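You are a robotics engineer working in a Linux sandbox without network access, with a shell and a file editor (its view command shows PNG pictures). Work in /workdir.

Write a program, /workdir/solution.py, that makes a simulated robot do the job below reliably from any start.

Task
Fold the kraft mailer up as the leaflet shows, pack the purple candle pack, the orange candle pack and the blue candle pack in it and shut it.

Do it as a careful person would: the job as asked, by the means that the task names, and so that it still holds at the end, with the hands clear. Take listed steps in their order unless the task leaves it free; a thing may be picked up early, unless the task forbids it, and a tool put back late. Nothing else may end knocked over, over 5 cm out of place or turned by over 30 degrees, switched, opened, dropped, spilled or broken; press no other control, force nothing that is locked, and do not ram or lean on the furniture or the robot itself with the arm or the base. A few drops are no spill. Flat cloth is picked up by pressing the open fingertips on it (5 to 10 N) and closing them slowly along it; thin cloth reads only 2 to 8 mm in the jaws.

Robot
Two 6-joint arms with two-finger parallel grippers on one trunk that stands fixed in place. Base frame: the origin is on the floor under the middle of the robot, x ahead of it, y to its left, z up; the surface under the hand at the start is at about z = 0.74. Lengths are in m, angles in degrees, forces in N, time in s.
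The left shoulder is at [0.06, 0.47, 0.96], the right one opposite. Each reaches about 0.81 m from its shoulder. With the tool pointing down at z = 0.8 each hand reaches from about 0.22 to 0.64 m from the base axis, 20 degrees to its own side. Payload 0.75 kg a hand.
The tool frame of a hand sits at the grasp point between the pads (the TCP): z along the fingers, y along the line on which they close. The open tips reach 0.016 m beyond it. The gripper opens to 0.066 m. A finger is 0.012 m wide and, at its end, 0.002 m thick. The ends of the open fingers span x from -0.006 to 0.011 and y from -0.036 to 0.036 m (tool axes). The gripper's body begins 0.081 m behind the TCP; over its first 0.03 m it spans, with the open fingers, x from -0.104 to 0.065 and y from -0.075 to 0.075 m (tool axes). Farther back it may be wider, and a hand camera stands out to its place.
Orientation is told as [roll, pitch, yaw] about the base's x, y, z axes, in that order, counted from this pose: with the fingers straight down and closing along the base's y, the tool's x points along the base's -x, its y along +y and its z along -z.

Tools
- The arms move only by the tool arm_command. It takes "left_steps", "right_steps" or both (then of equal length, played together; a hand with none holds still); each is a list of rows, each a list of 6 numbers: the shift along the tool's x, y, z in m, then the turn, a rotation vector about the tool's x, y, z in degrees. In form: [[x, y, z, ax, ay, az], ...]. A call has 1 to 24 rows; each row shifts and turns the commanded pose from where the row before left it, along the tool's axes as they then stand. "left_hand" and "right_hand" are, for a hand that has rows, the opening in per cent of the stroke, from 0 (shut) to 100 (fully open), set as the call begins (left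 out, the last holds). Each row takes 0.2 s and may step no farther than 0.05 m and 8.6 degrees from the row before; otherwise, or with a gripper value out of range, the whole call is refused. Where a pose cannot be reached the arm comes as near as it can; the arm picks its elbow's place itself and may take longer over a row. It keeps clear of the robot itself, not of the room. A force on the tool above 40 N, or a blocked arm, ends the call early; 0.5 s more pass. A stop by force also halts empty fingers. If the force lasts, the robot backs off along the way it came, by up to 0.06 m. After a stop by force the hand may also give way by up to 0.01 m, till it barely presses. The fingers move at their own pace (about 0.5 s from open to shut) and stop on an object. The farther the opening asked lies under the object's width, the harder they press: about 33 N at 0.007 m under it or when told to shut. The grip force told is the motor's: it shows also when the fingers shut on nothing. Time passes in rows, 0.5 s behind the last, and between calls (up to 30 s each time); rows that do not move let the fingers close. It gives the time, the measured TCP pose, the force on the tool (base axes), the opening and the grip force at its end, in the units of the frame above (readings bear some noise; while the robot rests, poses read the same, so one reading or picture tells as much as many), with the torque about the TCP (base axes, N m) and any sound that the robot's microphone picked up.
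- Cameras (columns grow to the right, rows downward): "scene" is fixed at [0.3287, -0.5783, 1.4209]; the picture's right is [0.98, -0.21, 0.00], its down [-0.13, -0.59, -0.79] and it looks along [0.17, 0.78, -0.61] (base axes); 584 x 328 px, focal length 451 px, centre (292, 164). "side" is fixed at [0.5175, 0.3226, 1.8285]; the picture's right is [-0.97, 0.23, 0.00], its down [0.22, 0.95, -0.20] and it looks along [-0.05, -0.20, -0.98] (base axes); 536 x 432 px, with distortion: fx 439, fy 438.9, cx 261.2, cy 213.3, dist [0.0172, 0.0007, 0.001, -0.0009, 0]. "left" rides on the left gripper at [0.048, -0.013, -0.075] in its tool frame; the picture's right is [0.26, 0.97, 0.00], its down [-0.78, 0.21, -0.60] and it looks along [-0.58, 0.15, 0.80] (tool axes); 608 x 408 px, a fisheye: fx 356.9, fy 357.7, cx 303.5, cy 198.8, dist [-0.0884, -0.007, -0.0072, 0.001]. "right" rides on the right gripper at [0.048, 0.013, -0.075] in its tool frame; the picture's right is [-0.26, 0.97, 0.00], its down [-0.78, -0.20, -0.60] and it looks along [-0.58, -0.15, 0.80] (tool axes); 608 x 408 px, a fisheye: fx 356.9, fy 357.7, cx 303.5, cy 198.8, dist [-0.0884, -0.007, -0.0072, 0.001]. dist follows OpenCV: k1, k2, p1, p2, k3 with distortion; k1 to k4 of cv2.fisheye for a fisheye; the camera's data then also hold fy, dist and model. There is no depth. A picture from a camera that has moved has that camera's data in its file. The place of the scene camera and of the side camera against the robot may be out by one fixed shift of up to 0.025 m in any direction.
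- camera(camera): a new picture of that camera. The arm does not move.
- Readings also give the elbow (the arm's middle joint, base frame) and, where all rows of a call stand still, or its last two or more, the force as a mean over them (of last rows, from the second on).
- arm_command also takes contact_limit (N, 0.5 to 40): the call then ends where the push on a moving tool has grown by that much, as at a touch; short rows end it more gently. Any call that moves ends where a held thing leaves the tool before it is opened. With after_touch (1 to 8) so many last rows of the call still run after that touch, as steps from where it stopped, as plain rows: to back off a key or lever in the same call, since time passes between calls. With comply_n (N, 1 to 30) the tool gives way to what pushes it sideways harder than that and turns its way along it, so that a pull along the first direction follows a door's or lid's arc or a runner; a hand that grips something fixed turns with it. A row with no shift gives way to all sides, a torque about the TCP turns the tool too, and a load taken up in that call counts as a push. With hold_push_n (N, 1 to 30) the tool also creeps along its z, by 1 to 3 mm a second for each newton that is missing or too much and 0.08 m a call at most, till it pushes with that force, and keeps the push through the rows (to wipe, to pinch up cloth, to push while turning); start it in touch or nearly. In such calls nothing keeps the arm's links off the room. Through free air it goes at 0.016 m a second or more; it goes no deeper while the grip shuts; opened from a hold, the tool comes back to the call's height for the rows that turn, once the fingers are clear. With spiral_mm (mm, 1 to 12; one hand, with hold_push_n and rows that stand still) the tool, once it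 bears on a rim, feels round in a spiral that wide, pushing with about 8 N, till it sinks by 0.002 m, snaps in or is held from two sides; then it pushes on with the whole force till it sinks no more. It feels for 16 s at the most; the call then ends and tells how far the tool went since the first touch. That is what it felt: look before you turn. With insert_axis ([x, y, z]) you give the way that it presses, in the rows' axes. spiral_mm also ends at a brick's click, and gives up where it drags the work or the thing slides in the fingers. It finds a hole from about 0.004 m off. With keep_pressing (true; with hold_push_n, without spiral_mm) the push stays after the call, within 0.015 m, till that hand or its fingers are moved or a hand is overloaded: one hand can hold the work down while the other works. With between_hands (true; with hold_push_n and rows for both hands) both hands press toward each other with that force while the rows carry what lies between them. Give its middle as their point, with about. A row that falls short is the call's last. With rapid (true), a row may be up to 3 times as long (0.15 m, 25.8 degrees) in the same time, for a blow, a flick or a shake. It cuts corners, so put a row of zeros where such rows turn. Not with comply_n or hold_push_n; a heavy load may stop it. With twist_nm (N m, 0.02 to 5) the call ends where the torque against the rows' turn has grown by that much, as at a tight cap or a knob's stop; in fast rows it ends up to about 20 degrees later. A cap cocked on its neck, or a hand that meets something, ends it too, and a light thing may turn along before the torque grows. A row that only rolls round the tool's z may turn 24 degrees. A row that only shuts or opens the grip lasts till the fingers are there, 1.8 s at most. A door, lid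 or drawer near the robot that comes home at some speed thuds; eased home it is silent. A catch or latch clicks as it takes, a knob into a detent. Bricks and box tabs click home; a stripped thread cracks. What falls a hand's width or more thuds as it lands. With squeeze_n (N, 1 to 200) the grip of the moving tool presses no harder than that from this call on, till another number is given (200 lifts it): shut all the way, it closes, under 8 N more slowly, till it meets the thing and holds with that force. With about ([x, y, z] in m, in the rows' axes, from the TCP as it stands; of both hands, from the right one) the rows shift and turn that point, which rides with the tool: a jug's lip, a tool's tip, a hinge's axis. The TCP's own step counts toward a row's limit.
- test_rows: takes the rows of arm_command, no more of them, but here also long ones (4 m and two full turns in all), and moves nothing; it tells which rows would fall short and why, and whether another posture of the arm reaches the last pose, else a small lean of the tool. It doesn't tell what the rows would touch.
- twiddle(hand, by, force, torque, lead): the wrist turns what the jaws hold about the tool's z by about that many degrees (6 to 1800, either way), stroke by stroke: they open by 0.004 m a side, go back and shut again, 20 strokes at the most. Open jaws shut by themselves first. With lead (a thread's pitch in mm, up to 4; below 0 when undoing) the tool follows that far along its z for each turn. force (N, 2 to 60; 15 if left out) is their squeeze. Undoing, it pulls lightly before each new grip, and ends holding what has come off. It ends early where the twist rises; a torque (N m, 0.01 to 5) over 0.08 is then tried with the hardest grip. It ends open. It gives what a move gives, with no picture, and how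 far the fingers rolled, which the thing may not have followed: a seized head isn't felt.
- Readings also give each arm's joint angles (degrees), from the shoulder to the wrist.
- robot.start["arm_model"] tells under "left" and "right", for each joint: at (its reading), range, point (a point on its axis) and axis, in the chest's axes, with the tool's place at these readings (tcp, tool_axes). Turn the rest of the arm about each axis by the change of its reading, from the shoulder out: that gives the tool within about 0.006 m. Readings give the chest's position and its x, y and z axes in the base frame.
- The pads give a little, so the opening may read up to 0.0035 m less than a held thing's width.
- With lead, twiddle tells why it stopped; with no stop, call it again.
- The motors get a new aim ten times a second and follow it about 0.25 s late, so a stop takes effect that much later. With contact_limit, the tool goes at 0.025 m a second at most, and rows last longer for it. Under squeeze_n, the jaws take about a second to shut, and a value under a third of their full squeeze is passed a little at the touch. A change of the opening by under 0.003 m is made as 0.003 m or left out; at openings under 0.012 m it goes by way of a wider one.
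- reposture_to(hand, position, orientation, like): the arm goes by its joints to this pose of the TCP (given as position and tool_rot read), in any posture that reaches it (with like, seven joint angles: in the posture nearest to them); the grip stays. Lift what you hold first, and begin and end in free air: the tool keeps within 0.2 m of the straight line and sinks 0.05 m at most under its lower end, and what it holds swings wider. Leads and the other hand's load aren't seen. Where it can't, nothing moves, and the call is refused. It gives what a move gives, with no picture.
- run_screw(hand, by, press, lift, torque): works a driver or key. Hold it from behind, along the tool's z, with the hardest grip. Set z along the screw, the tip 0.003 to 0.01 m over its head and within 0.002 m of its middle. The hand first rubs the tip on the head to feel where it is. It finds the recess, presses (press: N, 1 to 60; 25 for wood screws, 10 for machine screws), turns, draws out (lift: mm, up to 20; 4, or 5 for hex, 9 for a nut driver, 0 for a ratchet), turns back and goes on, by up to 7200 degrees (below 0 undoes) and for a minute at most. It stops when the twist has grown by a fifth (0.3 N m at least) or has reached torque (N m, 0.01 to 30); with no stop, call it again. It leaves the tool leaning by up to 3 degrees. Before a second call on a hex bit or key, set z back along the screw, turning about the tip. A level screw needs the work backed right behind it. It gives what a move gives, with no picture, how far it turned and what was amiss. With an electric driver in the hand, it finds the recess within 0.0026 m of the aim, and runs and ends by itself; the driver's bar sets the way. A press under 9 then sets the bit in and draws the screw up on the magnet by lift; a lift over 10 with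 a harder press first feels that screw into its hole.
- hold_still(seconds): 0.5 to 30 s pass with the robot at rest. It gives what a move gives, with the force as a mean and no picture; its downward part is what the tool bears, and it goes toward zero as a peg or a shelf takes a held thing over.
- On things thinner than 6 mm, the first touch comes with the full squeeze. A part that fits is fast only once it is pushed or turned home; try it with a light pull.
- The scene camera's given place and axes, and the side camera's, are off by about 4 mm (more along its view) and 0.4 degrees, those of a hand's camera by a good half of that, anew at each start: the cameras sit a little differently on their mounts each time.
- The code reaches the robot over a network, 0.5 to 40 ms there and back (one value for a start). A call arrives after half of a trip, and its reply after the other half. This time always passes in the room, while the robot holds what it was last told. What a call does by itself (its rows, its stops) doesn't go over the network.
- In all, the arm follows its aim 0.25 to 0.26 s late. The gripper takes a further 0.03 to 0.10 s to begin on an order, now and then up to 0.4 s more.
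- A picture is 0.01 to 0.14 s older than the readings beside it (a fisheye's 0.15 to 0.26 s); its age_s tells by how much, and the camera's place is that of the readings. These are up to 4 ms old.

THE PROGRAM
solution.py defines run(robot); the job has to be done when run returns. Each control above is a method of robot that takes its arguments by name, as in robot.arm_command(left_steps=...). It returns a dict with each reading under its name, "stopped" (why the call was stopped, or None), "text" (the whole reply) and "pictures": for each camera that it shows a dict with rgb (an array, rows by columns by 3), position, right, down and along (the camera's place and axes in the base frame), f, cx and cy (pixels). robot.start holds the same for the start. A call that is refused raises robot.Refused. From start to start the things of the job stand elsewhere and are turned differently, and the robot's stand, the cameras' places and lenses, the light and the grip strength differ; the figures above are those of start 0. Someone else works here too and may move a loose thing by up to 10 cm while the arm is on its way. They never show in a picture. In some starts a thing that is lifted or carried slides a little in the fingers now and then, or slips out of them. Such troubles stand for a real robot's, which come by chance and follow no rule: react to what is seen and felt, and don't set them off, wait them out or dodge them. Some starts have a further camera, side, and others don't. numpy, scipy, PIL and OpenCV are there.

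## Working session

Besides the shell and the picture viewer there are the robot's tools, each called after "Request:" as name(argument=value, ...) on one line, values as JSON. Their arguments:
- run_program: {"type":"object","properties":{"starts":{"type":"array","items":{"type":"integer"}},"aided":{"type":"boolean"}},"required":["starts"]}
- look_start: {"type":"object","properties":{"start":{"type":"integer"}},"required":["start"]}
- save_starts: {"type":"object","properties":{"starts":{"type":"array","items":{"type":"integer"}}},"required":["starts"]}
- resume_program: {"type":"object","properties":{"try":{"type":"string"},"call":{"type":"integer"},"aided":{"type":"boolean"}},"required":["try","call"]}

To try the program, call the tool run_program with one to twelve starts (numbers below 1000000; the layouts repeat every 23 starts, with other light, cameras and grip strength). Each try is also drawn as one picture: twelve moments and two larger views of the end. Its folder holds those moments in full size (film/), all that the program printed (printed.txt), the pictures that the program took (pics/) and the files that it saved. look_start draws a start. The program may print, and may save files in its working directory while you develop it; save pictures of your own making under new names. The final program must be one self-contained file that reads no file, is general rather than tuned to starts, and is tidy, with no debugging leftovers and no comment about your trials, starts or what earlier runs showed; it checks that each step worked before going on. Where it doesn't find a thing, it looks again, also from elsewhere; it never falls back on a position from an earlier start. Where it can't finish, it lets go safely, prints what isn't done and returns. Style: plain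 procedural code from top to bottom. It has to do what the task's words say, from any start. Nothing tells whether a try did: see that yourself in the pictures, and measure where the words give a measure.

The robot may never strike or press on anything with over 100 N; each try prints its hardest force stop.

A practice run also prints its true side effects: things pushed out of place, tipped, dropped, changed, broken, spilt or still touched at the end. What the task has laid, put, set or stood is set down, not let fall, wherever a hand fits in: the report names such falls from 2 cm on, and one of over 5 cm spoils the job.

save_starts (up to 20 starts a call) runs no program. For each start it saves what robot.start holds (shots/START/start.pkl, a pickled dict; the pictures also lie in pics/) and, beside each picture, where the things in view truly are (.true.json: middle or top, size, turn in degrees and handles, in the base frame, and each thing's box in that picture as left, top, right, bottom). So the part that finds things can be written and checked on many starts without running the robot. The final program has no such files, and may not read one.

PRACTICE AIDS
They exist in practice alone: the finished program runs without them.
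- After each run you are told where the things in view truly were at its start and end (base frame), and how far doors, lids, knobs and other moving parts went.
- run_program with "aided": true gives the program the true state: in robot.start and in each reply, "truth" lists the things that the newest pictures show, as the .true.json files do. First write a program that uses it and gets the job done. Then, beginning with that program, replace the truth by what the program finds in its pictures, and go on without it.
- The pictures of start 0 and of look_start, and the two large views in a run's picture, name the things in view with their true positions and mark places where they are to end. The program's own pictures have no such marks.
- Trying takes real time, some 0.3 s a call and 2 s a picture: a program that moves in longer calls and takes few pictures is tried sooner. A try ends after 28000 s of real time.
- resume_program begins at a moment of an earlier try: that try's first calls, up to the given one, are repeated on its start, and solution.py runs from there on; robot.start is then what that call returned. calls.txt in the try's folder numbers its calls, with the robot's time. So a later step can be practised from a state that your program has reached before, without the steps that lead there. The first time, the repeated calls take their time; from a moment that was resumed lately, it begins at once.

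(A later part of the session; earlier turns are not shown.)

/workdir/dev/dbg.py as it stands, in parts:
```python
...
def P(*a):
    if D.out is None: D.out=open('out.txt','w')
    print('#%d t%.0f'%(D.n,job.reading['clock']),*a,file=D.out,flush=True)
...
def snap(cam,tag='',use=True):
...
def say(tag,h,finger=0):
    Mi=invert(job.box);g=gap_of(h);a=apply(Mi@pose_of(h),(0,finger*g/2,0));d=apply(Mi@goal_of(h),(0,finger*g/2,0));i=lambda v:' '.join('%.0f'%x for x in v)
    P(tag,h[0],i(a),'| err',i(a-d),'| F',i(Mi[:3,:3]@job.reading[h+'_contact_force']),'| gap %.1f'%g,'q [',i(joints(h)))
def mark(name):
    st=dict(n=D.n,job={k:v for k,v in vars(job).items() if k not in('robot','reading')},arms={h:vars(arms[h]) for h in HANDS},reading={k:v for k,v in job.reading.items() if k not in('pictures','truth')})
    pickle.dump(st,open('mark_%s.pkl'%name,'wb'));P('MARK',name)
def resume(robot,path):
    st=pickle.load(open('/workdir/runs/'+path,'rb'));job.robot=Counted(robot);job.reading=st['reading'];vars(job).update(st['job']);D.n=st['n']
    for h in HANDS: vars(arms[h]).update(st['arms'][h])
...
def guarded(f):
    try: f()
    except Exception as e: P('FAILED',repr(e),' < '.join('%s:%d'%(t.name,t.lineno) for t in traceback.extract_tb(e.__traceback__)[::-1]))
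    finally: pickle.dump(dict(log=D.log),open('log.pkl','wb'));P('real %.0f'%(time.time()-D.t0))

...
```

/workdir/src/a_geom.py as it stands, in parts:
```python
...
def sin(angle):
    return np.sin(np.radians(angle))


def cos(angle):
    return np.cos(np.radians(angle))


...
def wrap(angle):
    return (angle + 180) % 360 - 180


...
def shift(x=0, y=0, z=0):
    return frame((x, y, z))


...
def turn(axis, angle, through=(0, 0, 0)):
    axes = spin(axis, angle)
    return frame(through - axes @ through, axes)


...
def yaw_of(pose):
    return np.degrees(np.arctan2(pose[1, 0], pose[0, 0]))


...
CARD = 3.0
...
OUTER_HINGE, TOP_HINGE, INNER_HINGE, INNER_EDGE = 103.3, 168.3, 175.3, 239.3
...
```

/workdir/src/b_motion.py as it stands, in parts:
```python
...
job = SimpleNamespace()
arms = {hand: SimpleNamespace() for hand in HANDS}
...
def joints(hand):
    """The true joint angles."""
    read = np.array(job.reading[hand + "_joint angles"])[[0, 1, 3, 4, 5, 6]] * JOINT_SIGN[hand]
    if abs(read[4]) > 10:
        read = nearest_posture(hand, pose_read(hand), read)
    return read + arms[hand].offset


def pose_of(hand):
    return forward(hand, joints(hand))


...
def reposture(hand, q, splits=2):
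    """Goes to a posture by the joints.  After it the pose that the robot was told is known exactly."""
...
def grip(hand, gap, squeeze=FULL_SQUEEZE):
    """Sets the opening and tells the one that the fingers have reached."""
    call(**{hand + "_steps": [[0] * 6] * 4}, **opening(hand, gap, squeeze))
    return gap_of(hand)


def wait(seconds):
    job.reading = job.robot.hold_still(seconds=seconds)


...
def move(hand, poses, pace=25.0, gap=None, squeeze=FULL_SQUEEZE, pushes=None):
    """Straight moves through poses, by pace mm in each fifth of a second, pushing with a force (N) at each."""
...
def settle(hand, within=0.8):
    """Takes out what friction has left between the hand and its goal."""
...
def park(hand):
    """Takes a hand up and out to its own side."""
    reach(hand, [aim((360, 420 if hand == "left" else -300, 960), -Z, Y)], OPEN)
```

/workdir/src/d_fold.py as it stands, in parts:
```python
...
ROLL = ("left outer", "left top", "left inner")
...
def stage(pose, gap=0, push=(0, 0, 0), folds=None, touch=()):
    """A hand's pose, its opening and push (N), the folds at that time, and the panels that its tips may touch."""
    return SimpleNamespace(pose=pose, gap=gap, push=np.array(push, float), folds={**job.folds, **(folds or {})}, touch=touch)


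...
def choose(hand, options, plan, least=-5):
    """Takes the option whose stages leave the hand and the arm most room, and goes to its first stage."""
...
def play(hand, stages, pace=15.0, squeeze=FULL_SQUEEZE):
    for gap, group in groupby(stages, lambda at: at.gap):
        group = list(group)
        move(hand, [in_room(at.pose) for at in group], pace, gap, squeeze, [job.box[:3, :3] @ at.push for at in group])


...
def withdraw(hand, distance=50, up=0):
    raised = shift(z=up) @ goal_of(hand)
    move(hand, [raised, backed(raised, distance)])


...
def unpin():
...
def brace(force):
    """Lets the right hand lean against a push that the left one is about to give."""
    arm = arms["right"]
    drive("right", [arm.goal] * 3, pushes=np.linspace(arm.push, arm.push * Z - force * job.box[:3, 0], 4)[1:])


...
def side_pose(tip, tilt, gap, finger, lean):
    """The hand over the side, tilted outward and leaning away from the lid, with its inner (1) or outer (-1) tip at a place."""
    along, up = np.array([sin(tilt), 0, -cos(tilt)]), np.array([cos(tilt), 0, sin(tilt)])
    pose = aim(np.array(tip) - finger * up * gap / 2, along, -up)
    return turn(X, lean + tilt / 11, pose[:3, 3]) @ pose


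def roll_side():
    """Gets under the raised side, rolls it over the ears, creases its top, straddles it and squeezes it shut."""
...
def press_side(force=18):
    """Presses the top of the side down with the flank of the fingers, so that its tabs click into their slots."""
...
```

```bash
cd /workdir; cat src/d_fold.py
```

```text
# ---------------------------------------------------------------- working on the card
# The left hand works while the right one pins the mailer down.  A piece of work is a list of stages in the
# mailer's frame.  Once the mailer is turned round, that frame is mirrored, so the side worked on is always "left".

FLAT = dict.fromkeys(PANELS, 0.0)
EAR, WING = "left front ear", "left wing"
FRONT_PLACE, WING_PLACE, BACK_PLACE = on_table(412, 238, -107), on_table(350, 235, -104), on_table(400, 240, -94)
ROLL = ("left outer", "left top", "left inner")


def in_room(pose, box=None):
    pose = (job.box if box is None else box) @ pose
    return pose @ np.diag([1, np.sign(np.linalg.det(pose)), 1, 1])


def stage(pose, gap=0, push=(0, 0, 0), folds=None, touch=()):
    """A hand's pose, its opening and push (N), the folds at that time, and the panels that its tips may touch."""
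    return SimpleNamespace(pose=pose, gap=gap, push=np.array(push, float), folds={**job.folds, **(folds or {})}, touch=touch)


def clearance(at):
    """How far the hand stays from the table and the card at a stage."""
    room = min(hand_clearance(at.pose, at.gap, mailer_points(at.folds, at.touch)), hand_corners(at.pose, at.gap, 40)[:, 2].min() + 4)
    for name in at.touch:
        room = min(room, hand_clearance(at.pose, at.gap, apply(panel_frame(name, at.folds), SAMPLES[name]), 30) + 6)
    return room


def choose(hand, options, plan, least=-5):
    """Takes the option whose stages leave the hand and the arm most room, and goes to its first stage."""
    best, chosen = least, None
    for option in options:
        stages = plan(*option)
        room = 8
        for at in stages:
            room = room if room <= best else min(room, clearance(at))
        if room > best:
            play_room, q, _ = best_posture(hand, [in_room(at.pose) for at in stages], (False,))
            note_option(option, room, play_room)
            if q is not None and min(room, play_room) > best:
                best, chosen = min(room, play_room), (stages, q)
    if chosen is None:
        raise Trouble(f"the {hand} hand finds no room to work")
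    travel(hand, chosen[1], chosen[0][0].gap)
    return chosen[0]


def play(hand, stages, pace=15.0, squeeze=FULL_SQUEEZE):
    for gap, group in groupby(stages, lambda at: at.gap):
        group = list(group)
        move(hand, [in_room(at.pose) for at in group], pace, gap, squeeze, [job.box[:3, :3] @ at.push for at in group])


def fingertip(place, tilt, toward, roll, normal=None):
    """Shut fingers that lean by tilt toward an azimuth.  At roll 0 they close in the plane in which they lean,
    at 270 the camera is underneath.  With a normal, they touch a face at place."""
    pose = aim(place, leaning(tilt, toward), spin(Z, toward) @ (-cos(tilt), 0, sin(tilt))) @ turn(Z, roll)
    if normal is not None:
        pose[:3, 3] += normal * (np.abs(normal @ pose[:3, :2]) @ (5, 2))
    return pose


def backed(pose, distance):
    return pose @ shift(z=-distance)


def withdraw(hand, distance=50, up=0):
    raised = shift(z=up) @ goal_of(hand)
    move(hand, [raised, backed(raised, distance)])


def rest_of(bend):
    """Where a fold springs back to after it was held at an angle."""
    return 0.63 * (bend - 10)


def unpin():
    if job.pinned:
        job.pinned = False
        if arms["right"].clamping:
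            press("right", 0)
            grip("right", 30)
        withdraw("right", 60, 12)


def pin(x, y, force=27):
    """Presses the mailer on the table with the right fingertips."""
    unpin()
    lying = [name for name in PANELS if panel_frame(name, job.folds)[2, 2] > 0.98]

    def plan(tilt, toward):
        way = job.box[:3, :3].T @ (cos(toward), sin(toward), 0)
        spot = fingertip((x, y, CARD), tilt, np.degrees(np.arctan2(way[1], way[0])), 270, Z)
        return [stage(pose, touch=lying) for pose in (backed(shift(z=12) @ spot, 40), shift(z=12) @ spot, shift(z=-1) @ spot)]

    stages = choose("right", product((44, 36, 51, 58), (-113, -100, -126, -87)), plan)
    job.pinned, arms["right"].clamping = True, False
    play("right", stages[1:], 12)
    press("right", force)
    say("pin", "right")


def clamp_front(force=28):
    """Holds the mailer down by its front wall with the right hand, from over the finished side."""
    def plan(x, tilt):
        spot = fingertip((x, -WALL_HINGE - 1.5, 44), tilt, 0, 270)
        return [stage(pose, 30) for pose in (backed(shift(z=40) @ spot, 20), shift(z=40) @ spot, spot)]

    stages = choose("right", product((20, 30), (50, 44, 56)), plan)
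    job.pinned = arms["right"].clamping = True
    play("right", stages[1:], 12)
    if grip("right", 0) < 0.8:
        raise Trouble("the fingers missed the front wall")
    reposture("right", joints("right"))
    press("right", force)
    say("clamp", "right")


def brace(force):
    """Lets the right hand lean against a push that the left one is about to give."""
    arm = arms["right"]
    drive("right", [arm.goal] * 3, pushes=np.linspace(arm.push, arm.push * Z - force * job.box[:3, 0], 4)[1:])


def drag_blank(by, askew):
    """Slides the flat blank under the fingertips.  It follows about half of the way, and turns if pulled off its middle."""
    middle, aside = apply(job.box, (0, 58, CARD - 1)), np.cross(Z, unit(by))
    for lever, ahead, share in ((140, -0.25, 1), (110, -0.25, 1), (110, 0, 0.8), (80, -0.3, 0.7), (40, 0.2, 0.5), (0, -0.25, 0.5)):
        start = aim(middle + lever * np.clip(askew / 12, -1, 1) * aside + ahead * by, -Z, aside)
        end = frame(share * by) @ start
        if best_posture("left", [shift(z=30) @ start, start, end])[0] > 0 and np.linalg.norm(end[:2, 3] - SHOULDER["left"][:2]) < 570:
            break
    roll = reach("left", [shift(z=30) @ start, start, end], 30)
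    move("left", [start @ roll], 10)
    press("left", 12)
    move("left", [end @ roll], 35, pushes=[arms["left"].push])
    withdraw("left", 50, 12)


def raise_edge(hinge_x, edge_x, y, push=11, top=62):
    """Lifts a flap off the table: one open fingertip pushes on its edge and carries it round its fold."""
    hinge, gap = np.array([hinge_x, y, 0.0]), 28

    def ray(angle):
        return np.array([-cos(angle), 0, sin(angle)])

    def at(radius, angle, z=0, force=(0, 0, 0), turned=None):
        tilt = 14 - 0.7 * (angle if turned is None else turned)
        along, up = np.array([sin(tilt), 0, -cos(tilt)]), np.array([cos(tilt), 0, sin(tilt)])
        return stage(aim(hinge + radius * ray(angle) + z * Z + up * gap / 2, along, up) @ roll, gap, force)

    def fingertip_at():
        return min((apply(invert(job.box) @ pose_of("left"), side * gap / 2 * Y) - hinge for side in (1, -1)), key=lambda tip: tip[0])

    radius, roll = hinge_x - edge_x, np.eye(4)
    outline = [at(radius + 8, 0, 35), at(radius + 8, 0), at(radius, top / 2), at(radius, top), at(radius + 20, 20, 40)]
    roll = reach("left", [in_room(step.pose) for step in outline], gap)
    play("left", [at(radius + 8, 0, 8)], 12)
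    settle("left")
    play("left", [at(radius + 8, 0, -1)], 5)
    press("left", 6)
    brace(4)
    down = arms["left"].push[2]
    play("left", [at(radius + r, 0, -1, ((push - 1.2 * down) * share, 0, down))
                  for r, share in zip(np.linspace(6, -4, 6), (0.4, 0.6, 0.8, 1, 1, 1))]
         + [at(radius - 4, 0, -1, (push - 1.2 * down * share, 0, down * share)) for share in (0.75, 0.5, 0.25, 0)])
    say("in", "left")
    radius = -fingertip_at()[0] - 1
    play("left", [at(radius, angle, 0, -push * ray(angle)) for angle in [0, 1, 2, 4, 7, 10, *np.linspace(14, top, 9)]])
    say("arc", "left")
    lag = np.clip(top - np.degrees(np.arctan2(fingertip_at()[2], -fingertip_at()[0])), 0, 16)
    play("left", [at(radius, top + part * lag, 0, -push * ray(top), top) for part in (0.5, 1)])
    say("arc", "left")
    wait(2)
    play("left", [at(radius + r, top * part, 0, -push * share * ray(top * part))
                  for r, part, share in ((0, 0.85, 1), (0, 0.7, 0.8), (0, 0.55, 0.6), (2, 0.5, 0.3), (8, 0.45, 0), (14, 0.45, 0))]
         + [at(radius + 20, 20, 40)])
    brace(0)


# where the fingers pinch a raised flap, in the flap's own frame
PINCHES = {WING: aim((-132, 172, 0), (sin(78), -cos(78), 0), Z), EAR: aim((-131, -87, 0), (sin(68), cos(68), 0), Z)}


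def pinch_pose(flap, wall, angle, box=None):
    return in_room(panel_frame(flap, {"back" if flap == WING else "front": wall, flap: angle}) @ PINCHES[flap], box)


def way_to_pinch(flap, angle):
    """The poses by which the fingers slide onto a flap that stands at an angle, and lift it further."""
    entry = pinch_pose(flap, 0, angle + 3)
    entry = turn(job.box[:3, 1], 39 - angle, entry[:3, 3]) @ entry
    return [backed(entry, 32), entry, pinch_pose(flap, 0, 52)]


def take_flap(flap, later):
    """Pinches a raised flap.  Returns the hand's half turn, which suits the later poses too."""
    way = way_to_pinch(flap, job.folds[flap])
    roll = reach("left", way + later, 24)
    move("left", [way[1] @ roll], 12)
    if grip("left", 0) < 0.8:
        grip("left", 24)
        withdraw("left")
        raise Trouble(f"the fingers missed the {flap}")
    move("left", [way[2] @ roll], 20)
    return roll


def front_swing():
    steps = ((0, 52), (25, 52), (52, 45), (75, 30), (95, 15), (52, 27))
    return [pinch_pose(EAR, wall, ear, FRONT_PLACE) for wall, ear in steps] + [pinch_pose(EAR, *steps[-1], WING_PLACE)]


def swing_front_wall():
    """Takes the blank to its place by the raised ear, swings the front wall up, and takes the blank on."""
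    swing = front_swing()
    roll = take_flap(EAR, swing)
    move("left", [swing[0] @ roll], 20)
    job.box = FRONT_PLACE
    pin(140, 0)
    move("left", [pose @ roll for pose in swing[1:5]], 15)
    wait(5)
    snap("side", "swung", False)
    move("left", [pose @ roll for pose in (swing[3], swing[5])], 15)
    job.folds.update({"front": 52, EAR: 27})
    unpin()
    move("left", [swing[6] @ roll], 20)
    job.box = WING_PLACE
    grip("left", 24)
    withdraw("left", 45)


def swing_back_wall(place):
    """Takes the blank to a place by its raised wing and swings the back wall over, with the lid in line."""
    swing = [pinch_pose(WING, wall, wing, place)
             for wall, wing in ((0, 50), (15, 50), (30, 45), (50, 35), (70, 20), (95, 8), (112, 0), (128, 0), (142, 0))]
    roll = take_flap(WING, swing)
    move("left", [swing[0] @ roll], 20)
    job.box = place
    pin(168, 0)
    move("left", [pose @ roll for pose in swing[1:]], 20)
    wait(6)
    snap("side", "swung", False)
    move("left", [pinch_pose(WING, wall, 0, place) @ roll for wall in (128, 112, 95, 80)], 20)
    grip("left", 30)
    withdraw("left")
    job.folds.update({"back": 77, WING: 10})


def wall_face(end, angle, x, height):
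    """A place on the outer face of the front or back wall, and the face's normal."""
    pose = panel_frame(end, {end: angle})
    return apply(pose, (x, ENDS[end] * (WALL_HINGE + height), -CARD / 2)), -pose[:3, 2]


def crease_wall(end, x, options, force=19, bend=146):
    """Pushes a wall far over and holds it down, so that it springs back to upright."""
    e, now = ENDS[end], job.folds[end]

    def plan(first_tilt, last_tilt, toward, roll):
        def at(angle, strain, away=0):
            place, normal = wall_face(end, angle, x, 55)
            push = -0.11 * strain * normal - e * Y * np.interp(angle, (50, 80), (4, 0)) * (not away) - Z * strain / 25
            if angle < 65 and end == "front":
                place, normal = wall_face(end, angle, x, 65)[0] + (0, 5, -9), -Y
            pose = fingertip(place + e * away * Y, np.interp(angle, (now, bend), (first_tilt, last_tilt)), toward, roll, normal)
            return stage(pose, 0, push, {end: now if away else angle}, () if away else (end,))

        near = at(now, 0, 14)
        down = [at(angle, angle - max(now, rest_of(angle))) for angle in np.linspace(now, bend, 16)]
        up = [at(angle, max(0, angle - 88)) for angle in np.linspace(bend, 84, 9)]
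        return [stage(backed(near.pose, 40)), near] + down + up + [stage(at(84, 0, 14).pose, folds={end: 84})]

    stages = choose("left", options, plan)
    play("left", stages[1:18], 10)
    press("left", force)
    say("creased", "left")
    wait(9)
    snap("side", "held", False)
    play("left", stages[17:], 10)
    withdraw("left", 60)
    job.folds.update({end: 88, f"left {end} ear": -12, f"right {end} ear": -10})


def ear_face(end, angle, radius, height):
    """A place on the outer face of an ear, and the face's normal."""
    pose = panel_frame(f"left {end} ear", {**job.folds, f"left {end} ear": angle})
    return apply(pose, (-EAR_HINGE - radius, ENDS[end] * (WALL_HINGE + height), -CARD / 2)), -pose[:3, 2]


def sweep_back_ear(bend=172):
    """Sweeps the ear into the mailer from behind and holds it there, so that it springs back to square."""
    name = "left back ear"
    now = job.folds[name]

    def plan(tilt, toward):
        def at(angle, strain=0):
            place, normal = ear_face("back", angle, 35, 17)
            pose = fingertip(place, tilt, np.interp(angle, (40, bend), (185, toward)), 270, normal)
            return stage(pose, 0, -0.05 * strain * normal, {name: max(angle, now)}, (name,))

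        near = shift(y=14) @ at(now - 10).pose
        inward = [at(angle, max(0, angle - max(now, rest_of(angle)))) for angle in np.linspace(now - 10, bend, 15)]
        outward = [at(angle, max(0, angle - rest_of(bend))) for angle in np.linspace(bend, rest_of(bend) - 14, 7)]
        return [stage(backed(near, 45)), stage(backed(near, 20)), stage(near)] + inward + outward

    stages = choose("left", product((50, 46, 54), (212, 204, 196)), plan, -12)
    play("left", stages[1:18])
    say("ear", "left")
    wait(7)
    snap("left", "held", False)
    play("left", stages[18:])
    withdraw("left")
    job.folds.update({name: 90, "back": job.folds["back"] - 10})


def pinch_front_ear():
    """Sweeps the ear in with one finger and pinches it against its wall, which the other finger keeps upright."""
    now = job.folds[EAR]

    def plan(tilt, toward, side):
        def at(place, gap, finger, angle):
            pose = aim(place, leaning(tilt, toward), side * Y) @ shift(y=-side * finger * gap / 2)
            return stage(pose, gap, folds={EAR: max(angle, now)}, touch=(EAR, "front"))

        def sweeping(angle):
            place, normal = ear_face("front", angle, 30, 30)
            return at(place + normal * np.interp(angle, (0, 90, 150), (8, 8, 3)), 54, 1, angle)

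        def holding(wall, gap, angle):
            return at(wall_face("front", wall, -70, np.interp(gap, (7, 44), (38, 48)))[0], gap, -1, angle)

        near = shift(y=-8) @ sweeping(now - 10).pose
        return ([stage(backed(near, 45), 54), stage(near, 54)] + [sweeping(angle) for angle in np.linspace(now - 10, 122, 10)]
                + [at(holding(88, 7, 178).pose[:3, 3], gap, 0, angle) for gap, angle in ((54, 132), (7, 178))]
                + [holding(wall, 44, 95) for wall in (80, 95, 84)])

    stages = choose("left", product((12, 6, 20), (225, 270, 180), (1, -1)), plan)
    play("left", stages[1:14])
    wait(3)
    say("ear", "left")
    snap("left", "held", False)
    play("left", stages[14:], 5)
    withdraw("left")
    job.folds.update({EAR: 95, "front": 88})


def right_wall(end, to=96):
    """Pushes a wall that has sagged outward back to upright."""
    now = job.folds[end]

    def plan(x, tilt, toward, roll):
        def at(angle, push=0):
            place, normal = wall_face(end, angle, x, 48)
            return stage(fingertip(place, tilt, toward, roll, normal), 0, -push * normal, {end: max(angle, now)}, (end,))

        return [stage(backed(at(now - 14).pose, 45)), at(now - 14), at(to, 1), at(now - 10)]

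    options = {"back": product((-80,), (52, 58), (146, 136, 156), (270, 90)),
               "front": product((-30,), (24, 14, 34), (-125, -110, -140), (270,))}
    stages = choose("left", options[end], plan)
    play("left", stages[1:2])
    play("left", stages[2:3], 5)
    say("nudge", "left")
    snap("side", "nudged", False)
    play("left", stages[3:], 8)
    withdraw("left")
    job.folds[end] = 88


def side_pose(tip, tilt, gap, finger, lean):
    """The hand over the side, tilted outward and leaning away from the lid, with its inner (1) or outer (-1) tip at a place."""
    along, up = np.array([sin(tilt), 0, -cos(tilt)]), np.array([cos(tilt), 0, sin(tilt)])
    pose = aim(np.array(tip) - finger * up * gap / 2, along, -up)
    return turn(X, lean + tilt / 11, pose[:3, 3]) @ pose


def roll_side():
    """Gets under the raised side, rolls it over the ears, creases its top, straddles it and squeezes it shut."""
    def plan(y, lean, roll):
        def at(tip, tilt, gap, finger, folds, force=0):
            pose = side_pose(tip, tilt, gap, finger, lean) @ turn(Z, roll)
            return stage(pose, gap, (0.35 * force, 0, -force), dict(zip(ROLL, folds)), ROLL)

        stages = [at((x, y, z), 48, 0, 1, (0, 0, 24)) for x, z in ((-252, 34), (-252, 7), (-221, 7))]
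        stages += [at((x, y, z), tilt, gap, 1, folds, force) for x, z, tilt, gap, folds, force in (
            (-204, 24, 48, 0, (8, 4, 36), 0), (-186, 44, 48, 0, (22, 6, 36), 0), (-166, 61, 50, 0, (38, 6, 36), 0),
            (-144, 74, 54, 20, (56, 6, 36), 0), (-120, 83, 58, 36, (72, 8, 36), 0), (-98, 86, 62, 50, (86, 8, 40), 0),
            (-92, 74, 62, 50, (90, 10, 80), 3), (-87, 66, 62, 50, (90, 40, 70), 10), (-83, 60, 62, 50, (90, 88, 32), 16),
            (-76, 63, 54, 50, (90, 88, 32), 2))]
        stages += [at((-OUTER_HINGE - CARD / 2, y + dy, z), tilt, gap, -1, (90, top, inner)) for tilt, gap, dy, z, top, inner in (
            (36, 48, 0, 27, 88, 34), (22, 43, 2, 26, 88, 50), (12, 36, 4, 24, 88, 60), (4, 28, 6, 22, 85, 72), (0, 18, 8, 21, 75, 95))]
        return stages

    stages = choose("left", [(-22, 18, 0), (-22, 14, 0), (-14, 6, 180), (-14, 12, 180)], plan, -12)
    play("left", stages[1:2], 10)
    settle("left")
    play("left", stages[2:3], 8)
    play("left", stages[3:9], 12)
    snap("side", "carried", False)
    for k in range(9, 12):
        play("left", stages[k:k + 1], 3)
        say("crush", "left", 0)
        snap("side", "crushed", False)
    wait(4)
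    for k in range(12, 18, 2):
        play("left", stages[k:k + 2], 12)
        snap("side", "straddled", False)
    grip("left", 0)
    wait(1)
    say("shut", "left")
    snap("left", "shut", False)
    grip("left", 0, 9)
    held = pose_of("left")
    reposture("left", joints("left"))
    move("left", [shift(z=-7) @ held], 3, pushes=[-14 * Z])
    say("dragged", "left")
    snap("left", "dragged", False)
    grip("left", 30)
    withdraw("left", 80)
    job.folds.update(dict.fromkeys((*ROLL, "left front ear", "left back ear"), 90))


def press_side(force=18):
    """Presses the top of the side down with the flank of the fingers, so that its tabs click into their slots."""
    def plan(y, tilt, toward):
        def at(z):
            return stage(fingertip((-95.5, y, z), tilt, toward, 270) @ shift(x=-10.6, z=20), touch=ROLL)

        return [stage(backed(at(90).pose, 30)), at(90), at(76), at(69)]

    stages = choose("left", product((-16, -8), (44, 50), (200, 190, 180)), plan)
    play("left", stages[1:3], 10)
    play("left", stages[3:], 3)
    press("left", force)
    say("pressed", "left")
    play("left", stages[2::-1], 10)
    job.folds.update(dict.fromkeys(ENDS, 88))


def carry_mailer(places):
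    """Slides the mailer through some places by its finished side."""
    for lean, roll in ((6, 180), (12, 180), (16, 0)):
        grasp = side_pose((-100, -16, 40), 0, 0, 0, lean) @ turn(Z, roll)
        poses = [in_room(backed(grasp, 60))] + [in_room(grasp, box) for box in [job.box] + places]
        if best_posture("left", poses, (False,))[0] > 0:
            break
    reach("left", poses, 34, (False,))
    move("left", poses[1:2], 15)
    if grip("left", 0) < 1.5:
        raise Trouble("the fingers missed the side")
    move("left", poses[2:], 22)
    job.box = places[-1]
    grip("left", 34)
    withdraw("left", 60)


def turn_round():
    """Turns the mailer by half a turn, keeping its flat side away from the rack, and mirrors its frame."""
    carry_mailer([on_table(*place) for place in ((390, 290, -85), (400, 295, -60), (415, 295, -30), (425, 280, 0),
                                                 (420, 245, 30), (405, 200, 58), (385, 165, 85))])
    job.box = job.box @ np.diag([-1, 1, 1, 1])
    job.folds = {name: job.folds[name.replace("left", "right") if "left" in name else name.replace("right", "left")] for name in PANELS}
    park("left")
```

```bash
cd /workdir; cat dev/dbg.py; cat dev/e25.py; cat dev/e21.py; cat dev/e17.py; cat dev/mk.sh dev/o.sh dev/d.sh dev/tab.py dev/mont.py
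```

```text
# development aids, appended to the sources
import pickle,time,sys,traceback
np.set_printoptions(precision=1,suppress=True,linewidth=200)
OFF={3:{'left':[-0.5,-0.1,0.1,0.2,-1.4,0.3],'right':[0.6,0.3,-0.2,-2.2,0.9,-1.1]},22:{'left':[-1.3,.8,-.5,4.5,.6,.7],'right':[1.4,.1,-.3,-2.2,-1.7,.3]},12:{'left':[-.2,-.2,.2,-1.3,-2.3,-2],'right':[-1.1,-.1,-.1,3.2,-.1,2.1]}}
D=SimpleNamespace(n=0,log=[],out=None,t0=time.time())
def P(*a):
    if D.out is None: D.out=open('out.txt','w')
    print('#%d t%.0f'%(D.n,job.reading['clock']),*a,file=D.out,flush=True)
class Counted:
    def __init__(s,r): s.r=r;s.start=r.start;s.Refused=r.Refused
    def __getattr__(s,k):
        def f(**kw):
            r=getattr(s.r,k)(**kw);D.n+=1
            if k!='camera':
                e=[l for l in r['text'].split('\n') if l and not l.startswith(('left','right','chest','clock','truth','stops so'))]
                if e or r['stopped']: P('  !!',k,r['stopped'],e)
            return r
        return f
def short(k): return {'left':'L','right':'R'}.get(k.split()[0],'')+''.join(w[:2] for w in k.split() if w not in SIDES)
def tname(n):
    n=n[13:].replace('outer wall','outer').replace('inner wall','inner').replace('wall top','top').replace(' wall','').replace('lid wing','wing').replace('tuck flap','tuck')
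    return n
def snap(cam,tag='',use=True):
    r=job.robot.camera(camera=cam);tr=r.get('truth') or []
    D.log.append(dict(tag=tag,cam=cam,pic=r['pictures'][cam],truth=tr,q={h:joints(h) for h in HANDS},gap={h:gap_of(h) for h in HANDS},off={h:arms[h].offset.copy() for h in HANDS},box=job.box,folds=dict(job.folds)))
    m=[t for t in tr if t['name']=='kraft mailer'];f={tname(t['name']):t['now'] for t in tr if 'now' in t and t['name'].startswith('kraft')}
    if m:
        Ri=spin(Z,-m[0]['yaw']);ax={tname(t['name']):Ri@t['axis'] for t in tr if 'axis' in t and t['name'].startswith('kraft')};lid=None
        for n,a in ax.items():
            s=SIDES.get(n.split()[0],0)
            if 'back ear' in n: f.setdefault('back',np.degrees(np.arctan2(-s*a[2],-s*a[1])))
            if 'front ear' in n: f.setdefault('front',np.degrees(np.arctan2(s*a[2],-s*a[1])))
            if 'wing' in n: lid=np.degrees(np.arctan2(-s*a[2],-s*a[1]))
        if lid is not None and 'back' in f: f.setdefault('lid',wrap(lid-f['back']))
    P('[%d]'%(len(D.log)-1),tag,cam,m and '(%.0f %.0f %.0f%s)'%(1000*m[0]['centre'][0],1000*m[0]['centre'][1],m[0]['yaw'],' TILT%d'%m[0]['tilt'] if m[0]['tilt']>1 else ''),' '.join('%s=%.0f'%(short(k),f[k]) for k in PANELS if abs(f.get(k,0))>2.5))
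    if use:
        mir=job.box is not None and np.linalg.det(job.box)<0
        if m: job.box=on_table(1000*m[0]['centre'][0],1000*m[0]['centre'][1],m[0]['yaw'])@np.diag([-1 if mir else 1,1,1,1])
        job.folds.update({(k.replace('left','@').replace('right','left').replace('@','right') if mir else k):v for k,v in f.items()})
    return r
def say(tag,h,finger=0):
    Mi=invert(job.box);g=gap_of(h);a=apply(Mi@pose_of(h),(0,finger*g/2,0));d=apply(Mi@goal_of(h),(0,finger*g/2,0));i=lambda v:' '.join('%.0f'%x for x in v)
    P(tag,h[0],i(a),'| err',i(a-d),'| F',i(Mi[:3,:3]@job.reading[h+'_contact_force']),'| gap %.1f'%g,'q [',i(joints(h)))
def mark(name):
    st=dict(n=D.n,job={k:v for k,v in vars(job).items() if k not in('robot','reading')},arms={h:vars(arms[h]) for h in HANDS},reading={k:v for k,v in job.reading.items() if k not in('pictures','truth')})
    pickle.dump(st,open('mark_%s.pkl'%name,'wb'));P('MARK',name)
def resume(robot,path):
    st=pickle.load(open('/workdir/runs/'+path,'rb'));job.robot=Counted(robot);job.reading=st['reading'];vars(job).update(st['job']);D.n=st['n']
    for h in HANDS: vars(arms[h]).update(st['arms'][h])
def fresh(robot,s):
    begin(Counted(robot))
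    for h in HANDS: arms[h].offset=np.array(OFF[s][h],float);restart(h)
    tr=robot.start['truth'];m=[t for t in tr if t['name']=='kraft mailer'][0];job.box=on_table(1000*m['centre'][0],1000*m['centre'][1],m['yaw'])
    r=[t for t in tr if t['name']=='order rack']
    if r: job.obstacles=[apply(on_table(1000*r[0]['centre'][0],1000*r[0]['centre'][1],r[0]['yaw']),[(x,y,z) for x in range(-60,61,15) for y in range(-100,101,20) for z in(10,35,60,85)])]
def guarded(f):
    try: f()
    except Exception as e: P('FAILED',repr(e),' < '.join('%s:%d'%(t.name,t.lineno) for t in traceback.extract_tb(e.__traceback__)[::-1]))
    finally: pickle.dump(dict(log=D.log),open('log.pkl','wb'));P('real %.0f'%(time.time()-D.t0))

def parkboth():
    for h,y in(('left',400),('right',-300)): reposture(h,postures(h,aim((340,y,960),-Z,Y))[0])
OFF_XY={0: [0.428, 0.267], 1: [0.422, 0.154], 2: [0.355, 0.121], 3: [0.362, 0.038], 4: [0.423, 0.273], 5: [0.409, 0.261], 6: [0.365, 0.181], 7: [0.334, 0.185], 8: [0.355, 0.211], 9: [0.378, 0.242], 10: [0.437, 0.205], 11: [0.357, 0.204], 12: [0.398, 0.108], 13: [0.425, 0.197], 14: [0.46, 0.298], 15: [0.384, 0.218], 16: [0.347, 0.079], 17: [0.441, 0.218], 18: [0.335, 0.27], 19: [0.431, 0.234], 20: [0.415, 0.248], 21: [0.338, 0.256], 22: [0.385, 0.007]}

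def note_option(o,a,b): P('  option',o,'card %.0f arm %.0f'%(a,b))
def start_of(robot):
    m=[t for t in robot.start['truth'] if t['name']=='kraft mailer'][0]['centre']
    s=min(OFF_XY,key=lambda k:np.hypot(OFF_XY[k][0]-m[0],OFF_XY[k][1]-m[1]))
    OFF.setdefault(s,{h:[0]*6 for h in HANDS});fresh(robot,s);P('start',s)
def rejoin(robot,s):
    r=robot.hold_still(seconds=.5);job.robot,job.reading=Counted(robot),r
    job.box, job.folds, job.obstacles, job.pinned = None, dict.fromkeys(PANELS, 0.0), [], False
    for h,arm in arms.items():
        arm.offset,arm.push,arm.load=np.array(OFF[s][h],float),np.zeros(3),None;restart(h);reposture(h,arm.goal)
    snap('side')
def angle_of(cam,name):
    tr=job.robot.camera(camera=cam).get('truth') or []
    return {tname(t['name']):t['now'] for t in tr if 'now' in t and t['name'].startswith('kraft')}.get(name,np.nan)
def why(stages):
    out=[]
    for i,at in enumerate(stages):
        w={n:hand_clearance(at.pose,at.gap,apply(panel_frame(n,at.folds),SAMPLES[n]),30*(n in at.touch))+6*(n in at.touch) for n in PANELS}
        n=min(w,key=w.get);out.append((w[n],i,n))
    return '%.0f stage %d %s'%min(out)
def survey(hand,options,plan,least=0):
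    for o in options:
        st=plan(*o);print(o,why(st),'arm %.0f'%best_posture(hand,[in_room(a.pose) for a in st],(False,))[0])
    raise Trouble('surveyed')

def run(robot):
    resume(robot,'069_start12/mark_raised.pkl');guarded(go)
def see(tag=''): snap('scene',tag);snap('side',tag)
def go():
    roll_side();snap('left','rolled');mark('rolled');press_side();withdraw('left');unpin();park('right');park('left');see();mark('pressed')

def run(robot):
    resume(robot,'060_start12/mark_walls.pkl');guarded(go)
def see(tag=''): snap('scene',tag);snap('side',tag)
def go():
    pin(85,0)
    sweep_back_ear();see('ear');right_wall('back');see('righted')
    pinch_front_ear();see('ear')
    if job.folds['front']<86: right_wall('front');see('righted')
    mark('ears')
    raise_edge(-172,-INNER_EDGE,0,11,54);snap('left','raised');mark('raised')
    roll_side();snap('left','rolled');see();mark('rolled')

def run(robot):
    start_of(robot);guarded(go)
def see(tag=''): snap('scene',tag);snap('side',tag)
DRY=lambda:getattr(D,'dry',0)
def go():
    parkboth()
    for _ in range(12):
        askew=yaw_of(job.box)+110;by=np.array([415,240,TABLE])-job.box[:3,3]
        if by[0]>-35 and abs(by[1])<45 and best_posture('left',way_to_pinch(EAR,22)+front_swing())[0]>2.5: break
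        if abs(askew)>9: by[1]=np.sign(by[1])*max(abs(by[1]),min(90,6*abs(askew)))
        by=by*min(1.8,190/np.linalg.norm(by));drag_blank(by,askew)
        if DRY(): job.box=frame(.55*by)@job.box@turn(Z,-np.clip(askew,-12,12))
        snap('side','placed')
    for push in (11,14):
        pin(125,-78);raise_edge(-EAR_HINGE,-149,-78,push);unpin();job.folds[EAR]=24;see('ear')
        if job.folds[EAR]>15: break
    swing_front_wall();see('front');mark('front')
    for push in (11,14):
        pin(125,184);raise_edge(-WING_HINGE,-149,184,push,62);unpin();job.folds[WING]=24;see('wing')
        if job.folds[WING]>15: break
    swing_back_wall(BACK_PLACE);see('swung');mark('swung')
    crease_wall('back',-70,product((58,52),(35,),(135,145),(0,180,90)));see('back');mark('back')
    pin(140,0,30);crease_wall('front',50,product((24,),(24,),(-110,-125,-90),(270,)));see('front');mark('walls')
    pin(85,0)
    for end in ('back','front'): fold_ear(end);see('ear');right_wall(end);see('righted')
    mark('ears')
    raise_edge(-172,-INNER_EDGE,0,11,54);snap('left','raised');mark('raised')
    roll_side();snap('left','rolled');see();mark('rolled')
#!/bin/bash
# mk.sh experiment.py : sources + aids + experiment -> solution.py
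cd /workdir; cat src/[a-y]_*.py dev/dbg.py $1 > solution.py; python3 -c "import solution"
#!/bin/bash
for f in /workdir/runs/$(printf %03d $((10#$1)))_start${2:-*}/out.txt; do grep -v option $f | sed -E "s/ q \[.*//; s/ +/ /g; s/ \| gap 0.0//" | cut -c1-150; done
#!/bin/bash
python3 /workdir/dev/dry.py ${1:-3} | grep -v '^#[0-9]* t[0-9]* \[' | cut -c1-200 | sed -E 's/\| err.*q \[/q/; s/^#[0-9]+ //; s/np.float64//g; s/ +/ /g' | awk '/option/{o=$0;next}{if(o)print o;o="";print}'
import pickle,glob,sys,numpy as np
L=pickle.load(open(sorted(glob.glob('/workdir/runs/%03d_*'%int(sys.argv[1])))[0]+'/log.pkl','rb'))['log']
for i,l in enumerate(L):
  for s in('left','right'):
    f={t['name'][13:]:t.get('now') for t in l['truth'] if t['name'].startswith('kraft')};k=[s+' outer wall',s+' wall top',s+' inner wall']
    if all(n in f for n in k) and f[k[0]]>70:
        a,b,c=np.radians(np.cumsum([f[n] for n in k]))
        x=103.3+65*np.cos(a)+7*np.cos(b)+66*np.cos(c);z=1.5+65*np.sin(a)+7*np.sin(b)+66*np.sin(c)-1.5*abs(np.cos(c))
        print(i,l['tag'],s[0],*[f[n] for n in k],'x %.2f z %.2f'%(x,z))
import sys;sys.path.insert(0,'/workdir/dev')
from vis import *
d=sys.argv[1];d=sorted(glob.glob('/workdir/runs/%03d_*'%int(d)))[0] if d.isdigit() else d
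L=pickle.load(open(d+'/log.pkl','rb'))['log']
idx=eval(sys.argv[2]) if len(sys.argv)>2 else range(len(L))
ims=[]
for i in idx:
    im=L[i]['pic']['rgb'].copy();cv2.putText(im,'%d %s'%(i,L[i]['tag']),(5,20),0,.7,(255,0,0),2);ims.append(im)
montage(ims,'/workdir/m1.png',cols=int(sys.argv[3]) if len(sys.argv)>3 else 3,scale=float(sys.argv[4]) if len(sys.argv)>4 else .8)
```

```bash
cd /workdir; for r in 065 071 072; do echo == $r; dev/o.sh $r | grep -v " scene " | sed -E 's/fr=.*(.ou=)/\1/' | head -30; done; python3 dev/mont.py 72 "[0,1,2]" 3 0.9
```

```text
== 065
#167 t269 pin r 84 1 7 | err -1 1 1 | F 5 -2 26
#172 t283 ear l -68 37 20 | err -1 1 3 | F -2 2 -5
#174 t291 [0] held left (385 239 -92) fr=87 ba=80 Lfrea=-3 Lbaea=140 Lwi=10 Rfrea=-10 Rbaea=-25
#178 t294 [2] ear side (385 239 -92) fr=87 ba=80 Lfrea=-3 Lbaea=82 Lwi=10 Rfrea=-10 Rbaea=-25
#184 t306 nudge l -80 54 52 | err 0 1 2 | F -1 13 -5
#185 t306 [3] nudged side (381 240 -90) fr=87 ba=93 Lbaea=82 Lwi=10 Rfrea=-10 Rbaea=-25
#189 t308 [5] righted side (381 240 -90) fr=87 ba=92 Lbaea=82 Lwi=10 Rfrea=-10 Rbaea=-25
#195 t325 ear l -61 -52 55 | err 3 2 5 | F -0 -1 -0 | gap 10.9
#196 t325 [6] held left (381 240 -90) fr=84 ba=92 Lfrea=172 Lbaea=82 Rfrea=-10 Rbaea=-25
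#200 t329 [8] ear side (381 240 -90) fr=85 ba=92 Lfrea=97 Lbaea=82 Lwi=10 Rfrea=-10 Rbaea=-25
#204 t338 nudge l -31 -56 51 | err -1 -1 1 | F -2 -6 2
#205 t338 [9] nudged side (381 240 -90) fr=88 ba=92 Lfrea=97 Lbaea=82 Rfrea=-10 Rbaea=-25
#209 t340 [11] righted side (381 240 -90) fr=87 ba=92 Lfrea=97 Lbaea=82 Rfrea=-10 Rbaea=-25
#209 t340 MARK ears
#220 t355 in l -217 -4 3 | err 4 -4 0 | F -7 -0 -4 | gap 29.4
#221 t359 arc l -197 -3 41 | err -4 -3 -0 | F -10 -5 8 | gap 30.0
#222 t360 arc l -195 -3 42 | err -5 -3 -1 | F -10 -2 4 | gap 30.0
#225 t365 [12] raised left (381 238 -90) fr=87 ba=92 Lin=22 Rfrea=-10 Rbaea=-25
#225 t365 MARK raised
#231 t374 low l -252 -27 8 | err 0 -1 1 | F -2 3 -5
#232 t376 under l -225 -27 9 | err -4 -1 2 | F -7 3 -4
#233 t376 [13] under left (381 238 -90) fr=87 ba=92 Lin=23 Rfrea=-10 Rbaea=-25
#234 t378 carry l -196 -26 56 | err -1 0 1 | F -4 4 -6
#235 t378 [14] carry left (381 238 -90) Lou=12 Lto=9 Lin=40 Rfrea=-10 Rbaea=-25
#237 t380 carry l -164 -23 76 | err -1 -0 1 | F -4 4 -6 | gap 21.8
#238 t380 [15] carry left (381 238 -90) Lou=41 Lto=12 Lin=44 Rfrea=-10 Rbaea=-25
#240 t382 carry l -143 -17 55 | err -1 0 3 | F -2 2 6 | gap 61.9
#241 t382 [16] carry left (379 237 -89) Lou=74 Lto=10 Lin=40 Rfrea=-10 Rbaea=-25
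#242 t383 carry l -114 -17 40 | err -3 0 3 | F -4 1 6 | gap 61.7
#243 t383 [17] carry left (379 237 -89) Lou=91 Lto=27 Lin=48 Rfrea=-10 Rbaea=-25
== 071
#357 t554 [0] carried side (369 169 87) Rou=8 Rto=8 Rin=50
#360 t556 [1] carried side (369 169 87) Rou=36 Rto=11 Rin=60
#363 t558 [2] carried side (369 169 87) Rou=69 Rto=10 Rin=60
#366 t560 [3] carried side (369 169 87) Rou=89 Rto=11 Rin=62
#369 t562 [4] straddled side (369 169 87) Rou=91 Rto=13 Rin=102
#372 t565 [5] straddled side (369 169 87) Rou=89 Rto=9 Rin=132
#375 t568 [6] straddled side (369 169 87) Rou=90 Rto=31 Rin=132
#377 t571 shut l -95 -10 25 | err 0 -4 4 | F -1 -2 4 | gap 8.2
#378 t571 [7] shut left (369 169 87) Rou=90 Rto=57 Rin=122
#381 t574 dragged l -95 -9 18 | err -0 0 -0 | F 1 -3 13 | gap 8.6
#382 t574 [8] dragged left (369 169 87) Rou=90 Rto=60 Rin=119
#385 t577 [9] rolled left (369 169 87) Rou=52 Rto=32 Rin=76
#385 t577 MARK rolled
#394 t590 pressed l -71 -1 72 | err 4 -0 10 | F -3 4 20
#407 t610 [11] side (370 171 86) Rou=51 Rto=29 Rin=76
#407 t610 MARK pressed
#407 t610 real 106
== 072
#362 t559 [0] carried side (369 169 87) Rou=66 Rto=12 Rin=64
#363 t560 crush l -105 -13 53 | err -1 1 1 | F -1 4 6 | gap 50.4
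#364 t560 [1] crushed side (369 169 87) Rou=66 Rto=12 Rin=91
#365 t562 crush l -101 -12 44 | err -2 2 0 | F -5 6 14 | gap 51.7
#366 t562 [2] crushed side (369 169 87) Rou=67 Rto=12 Rin=105
#367 t564 crush l -95 -12 42 | err -0 2 4 | F -7 8 26 | gap 53.6
#368 t564 [3] crushed side (369 169 87) Rou=73 Rto=11 Rin=105
#371 t570 !! arm_command stopped in row 4 (left hand): the held thing left the tool; the commanded pose is now the measured one ['stopped in row 4 (le
#374 t574 [4] straddled side (371 167 88) Rou=75 Rin=117
#376 t577 !! arm_command stopped in row 3 (left hand): the force on the tool passed its limit at 47 N (the readings are from after the stop); the comm
#376 t578 FAILED Trouble('the arm was stopped: stopped in row 3 (left hand): the force on the tool passed its limit at 47 N (the readings are from aft
#376 t578 real 61
```

View /workdir/m1.png

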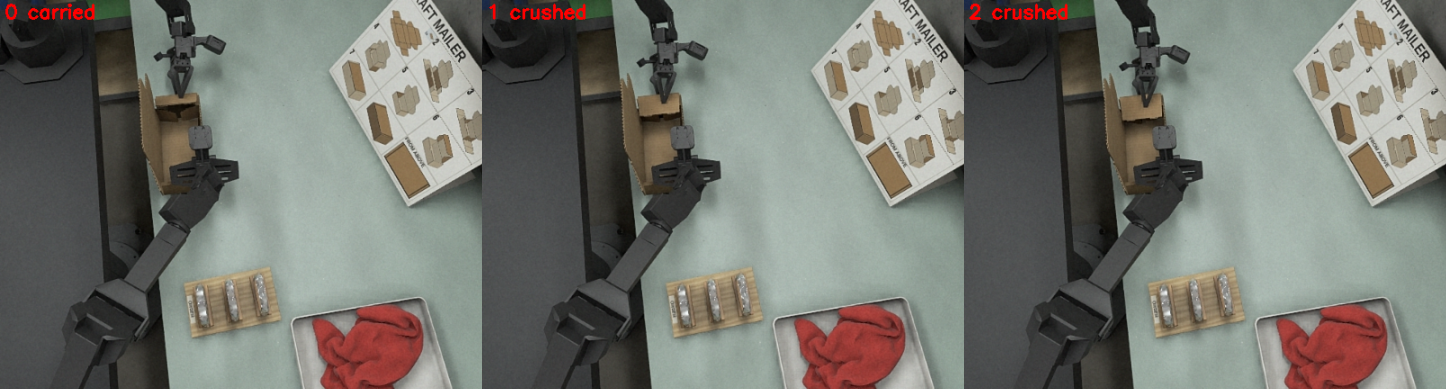

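```bash
cd /workdir; python3 - <<'E'
import re
s=open('src/d_fold.py').read()
a=s.index('def roll_side():');b=s.index('def press_side(')
new='''def roll_side(radius=80):
    """Gets under the raised side and lifts it.  Then pushes close to its top, so that both folds there give way,
    straddles it and squeezes it shut."""
    def plan(y, lean, roll):
        def at(x, z, tilt, gap, finger, folds, push=(0, 0, 0), dy=0):
            pose = side_pose((x, y + dy, z), tilt, gap, finger, lean) @ turn(Z, roll)
            return stage(pose, gap, push, dict(zip(ROLL, folds)), ROLL)

        lift = [at(x, z, tilt, 0, 1, folds) for x, z, tilt, folds in (
            (-252, 34, 48, (0, 0, 24)), (-252, 7, 48, (0, 0, 24)), (-221, 7, 48, (0, 0, 30)), (-204, 24, 48, (8, 6, 50)),
            (-186, 44, 48, (22, 8, 55)), (-166, 61, 50, (38, 8, 60)), (-144, 74, 54, (56, 8, 60)), (-120, 83, 56, (70, 8, 60)))]
        back = [at(x, z, 52, 0, 1, (36, 0, 30)) for x, z in ((-150, 74), (-180, 58), (-190, 38))]
        upright = [at(-OUTER_HINGE - radius * cos(angle), 1.5 + radius * sin(angle), 54, gap, 1, (max(36, angle - 5), 3, 32))
                   for angle, gap in ((28, 0), (45, 0), (60, 20), (75, 40), (88, 40))]
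        over = [at(-OUTER_HINGE + (radius - 63) * sin(angle), 66.5 + (radius - 63) * cos(angle), tilt, 40, 1,
                   (90, angle - 15, 40), (force * cos(angle), 0, -force * sin(angle)))
                for angle, tilt, force in ((15, 54, 5), (30, 54, 11), (50, 52, 11), (70, 48, 11), (90, 44, 11), (110, 40, 11), (125, 36, 9))]
        astride = [at(-OUTER_HINGE - CARD / 2, z, tilt, gap, -1, (90, top, inner), dy=dy) for tilt, gap, dy, z, top, inner in (
            (30, 40, 0, 27, 98, 45), (20, 40, 2, 26, 98, 50), (12, 36, 4, 24, 95, 60), (4, 28, 6, 22, 85, 75), (0, 18, 8, 21, 75, 95))]
        return lift + back + upright + over + astride

    stages = choose("left", [(-22, 18, 0), (-22, 14, 0), (-14, 6, 180), (-14, 12, 180)], plan, -14)
    play("left", stages[1:2], 10)
    settle("left")
    play("left", stages[2:3], 8)
    play("left", stages[3:8], 12)
    wait(2)
    snap("side", "lifted", False)
    play("left", stages[8:11])
    snap("side", "back", False)
    play("left", stages[11:16], 12)
    snap("side", "upright", False)
    brace(4)
    for a, b in ((16, 18), (18, 20), (20, 23)):
        play("left", stages[a:b], 3)
        say("over", "left", 1 if abs(wrap(yaw_of(stages[0].pose))) < 90 else -1)
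        snap("side", "over", False)
    brace(0)
    wait(3)
    for a, b in ((23, 26), (26, 28)):
        play("left", stages[a:b], 12)
        snap("side", "straddled", False)
    grip("left", 0)
    wait(1)
    say("shut", "left")
    snap("left", "shut", False)
    grip("left", 0, 9)
    held = pose_of("left")
    reposture("left", joints("left"))
    move("left", [shift(z=-7) @ held], 3, pushes=[-14 * Z])
    say("dragged", "left")
    snap("left", "dragged", False)
    grip("left", 30)
    withdraw("left", 80)
    job.folds.update(dict.fromkeys((*ROLL, "left front ear", "left back ear"), 90))


'''
open('src/d_fold.py','w').write(s[:a]+new+s[b:])
E
cat >> dev/dbg.py <<'E'
def variant(options):
    try: k=int(open('/workdir/dev/variant.txt').read())
    except Exception: k=0
    open('/workdir/dev/variant.txt','w').write(str(k+1));P('variant',options[k%len(options)]);return options[k%len(options)]
E
cat > dev/e26.py <<'E'

def run(robot):
    resume(robot,'069_start12/mark_raised.pkl');arms['right'].clamping=True;guarded(go)
def see(tag=''): snap('scene',tag);snap('side',tag)
def go():
    roll_side(variant([80,84,76]));snap('left','rolled');mark('rolled');press_side();withdraw('left');unpin();park('right');park('left');see();mark('pressed')
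E
echo 0 > dev/variant.txt; dev/mk.sh dev/e26.py
```

```text
(no output)
```

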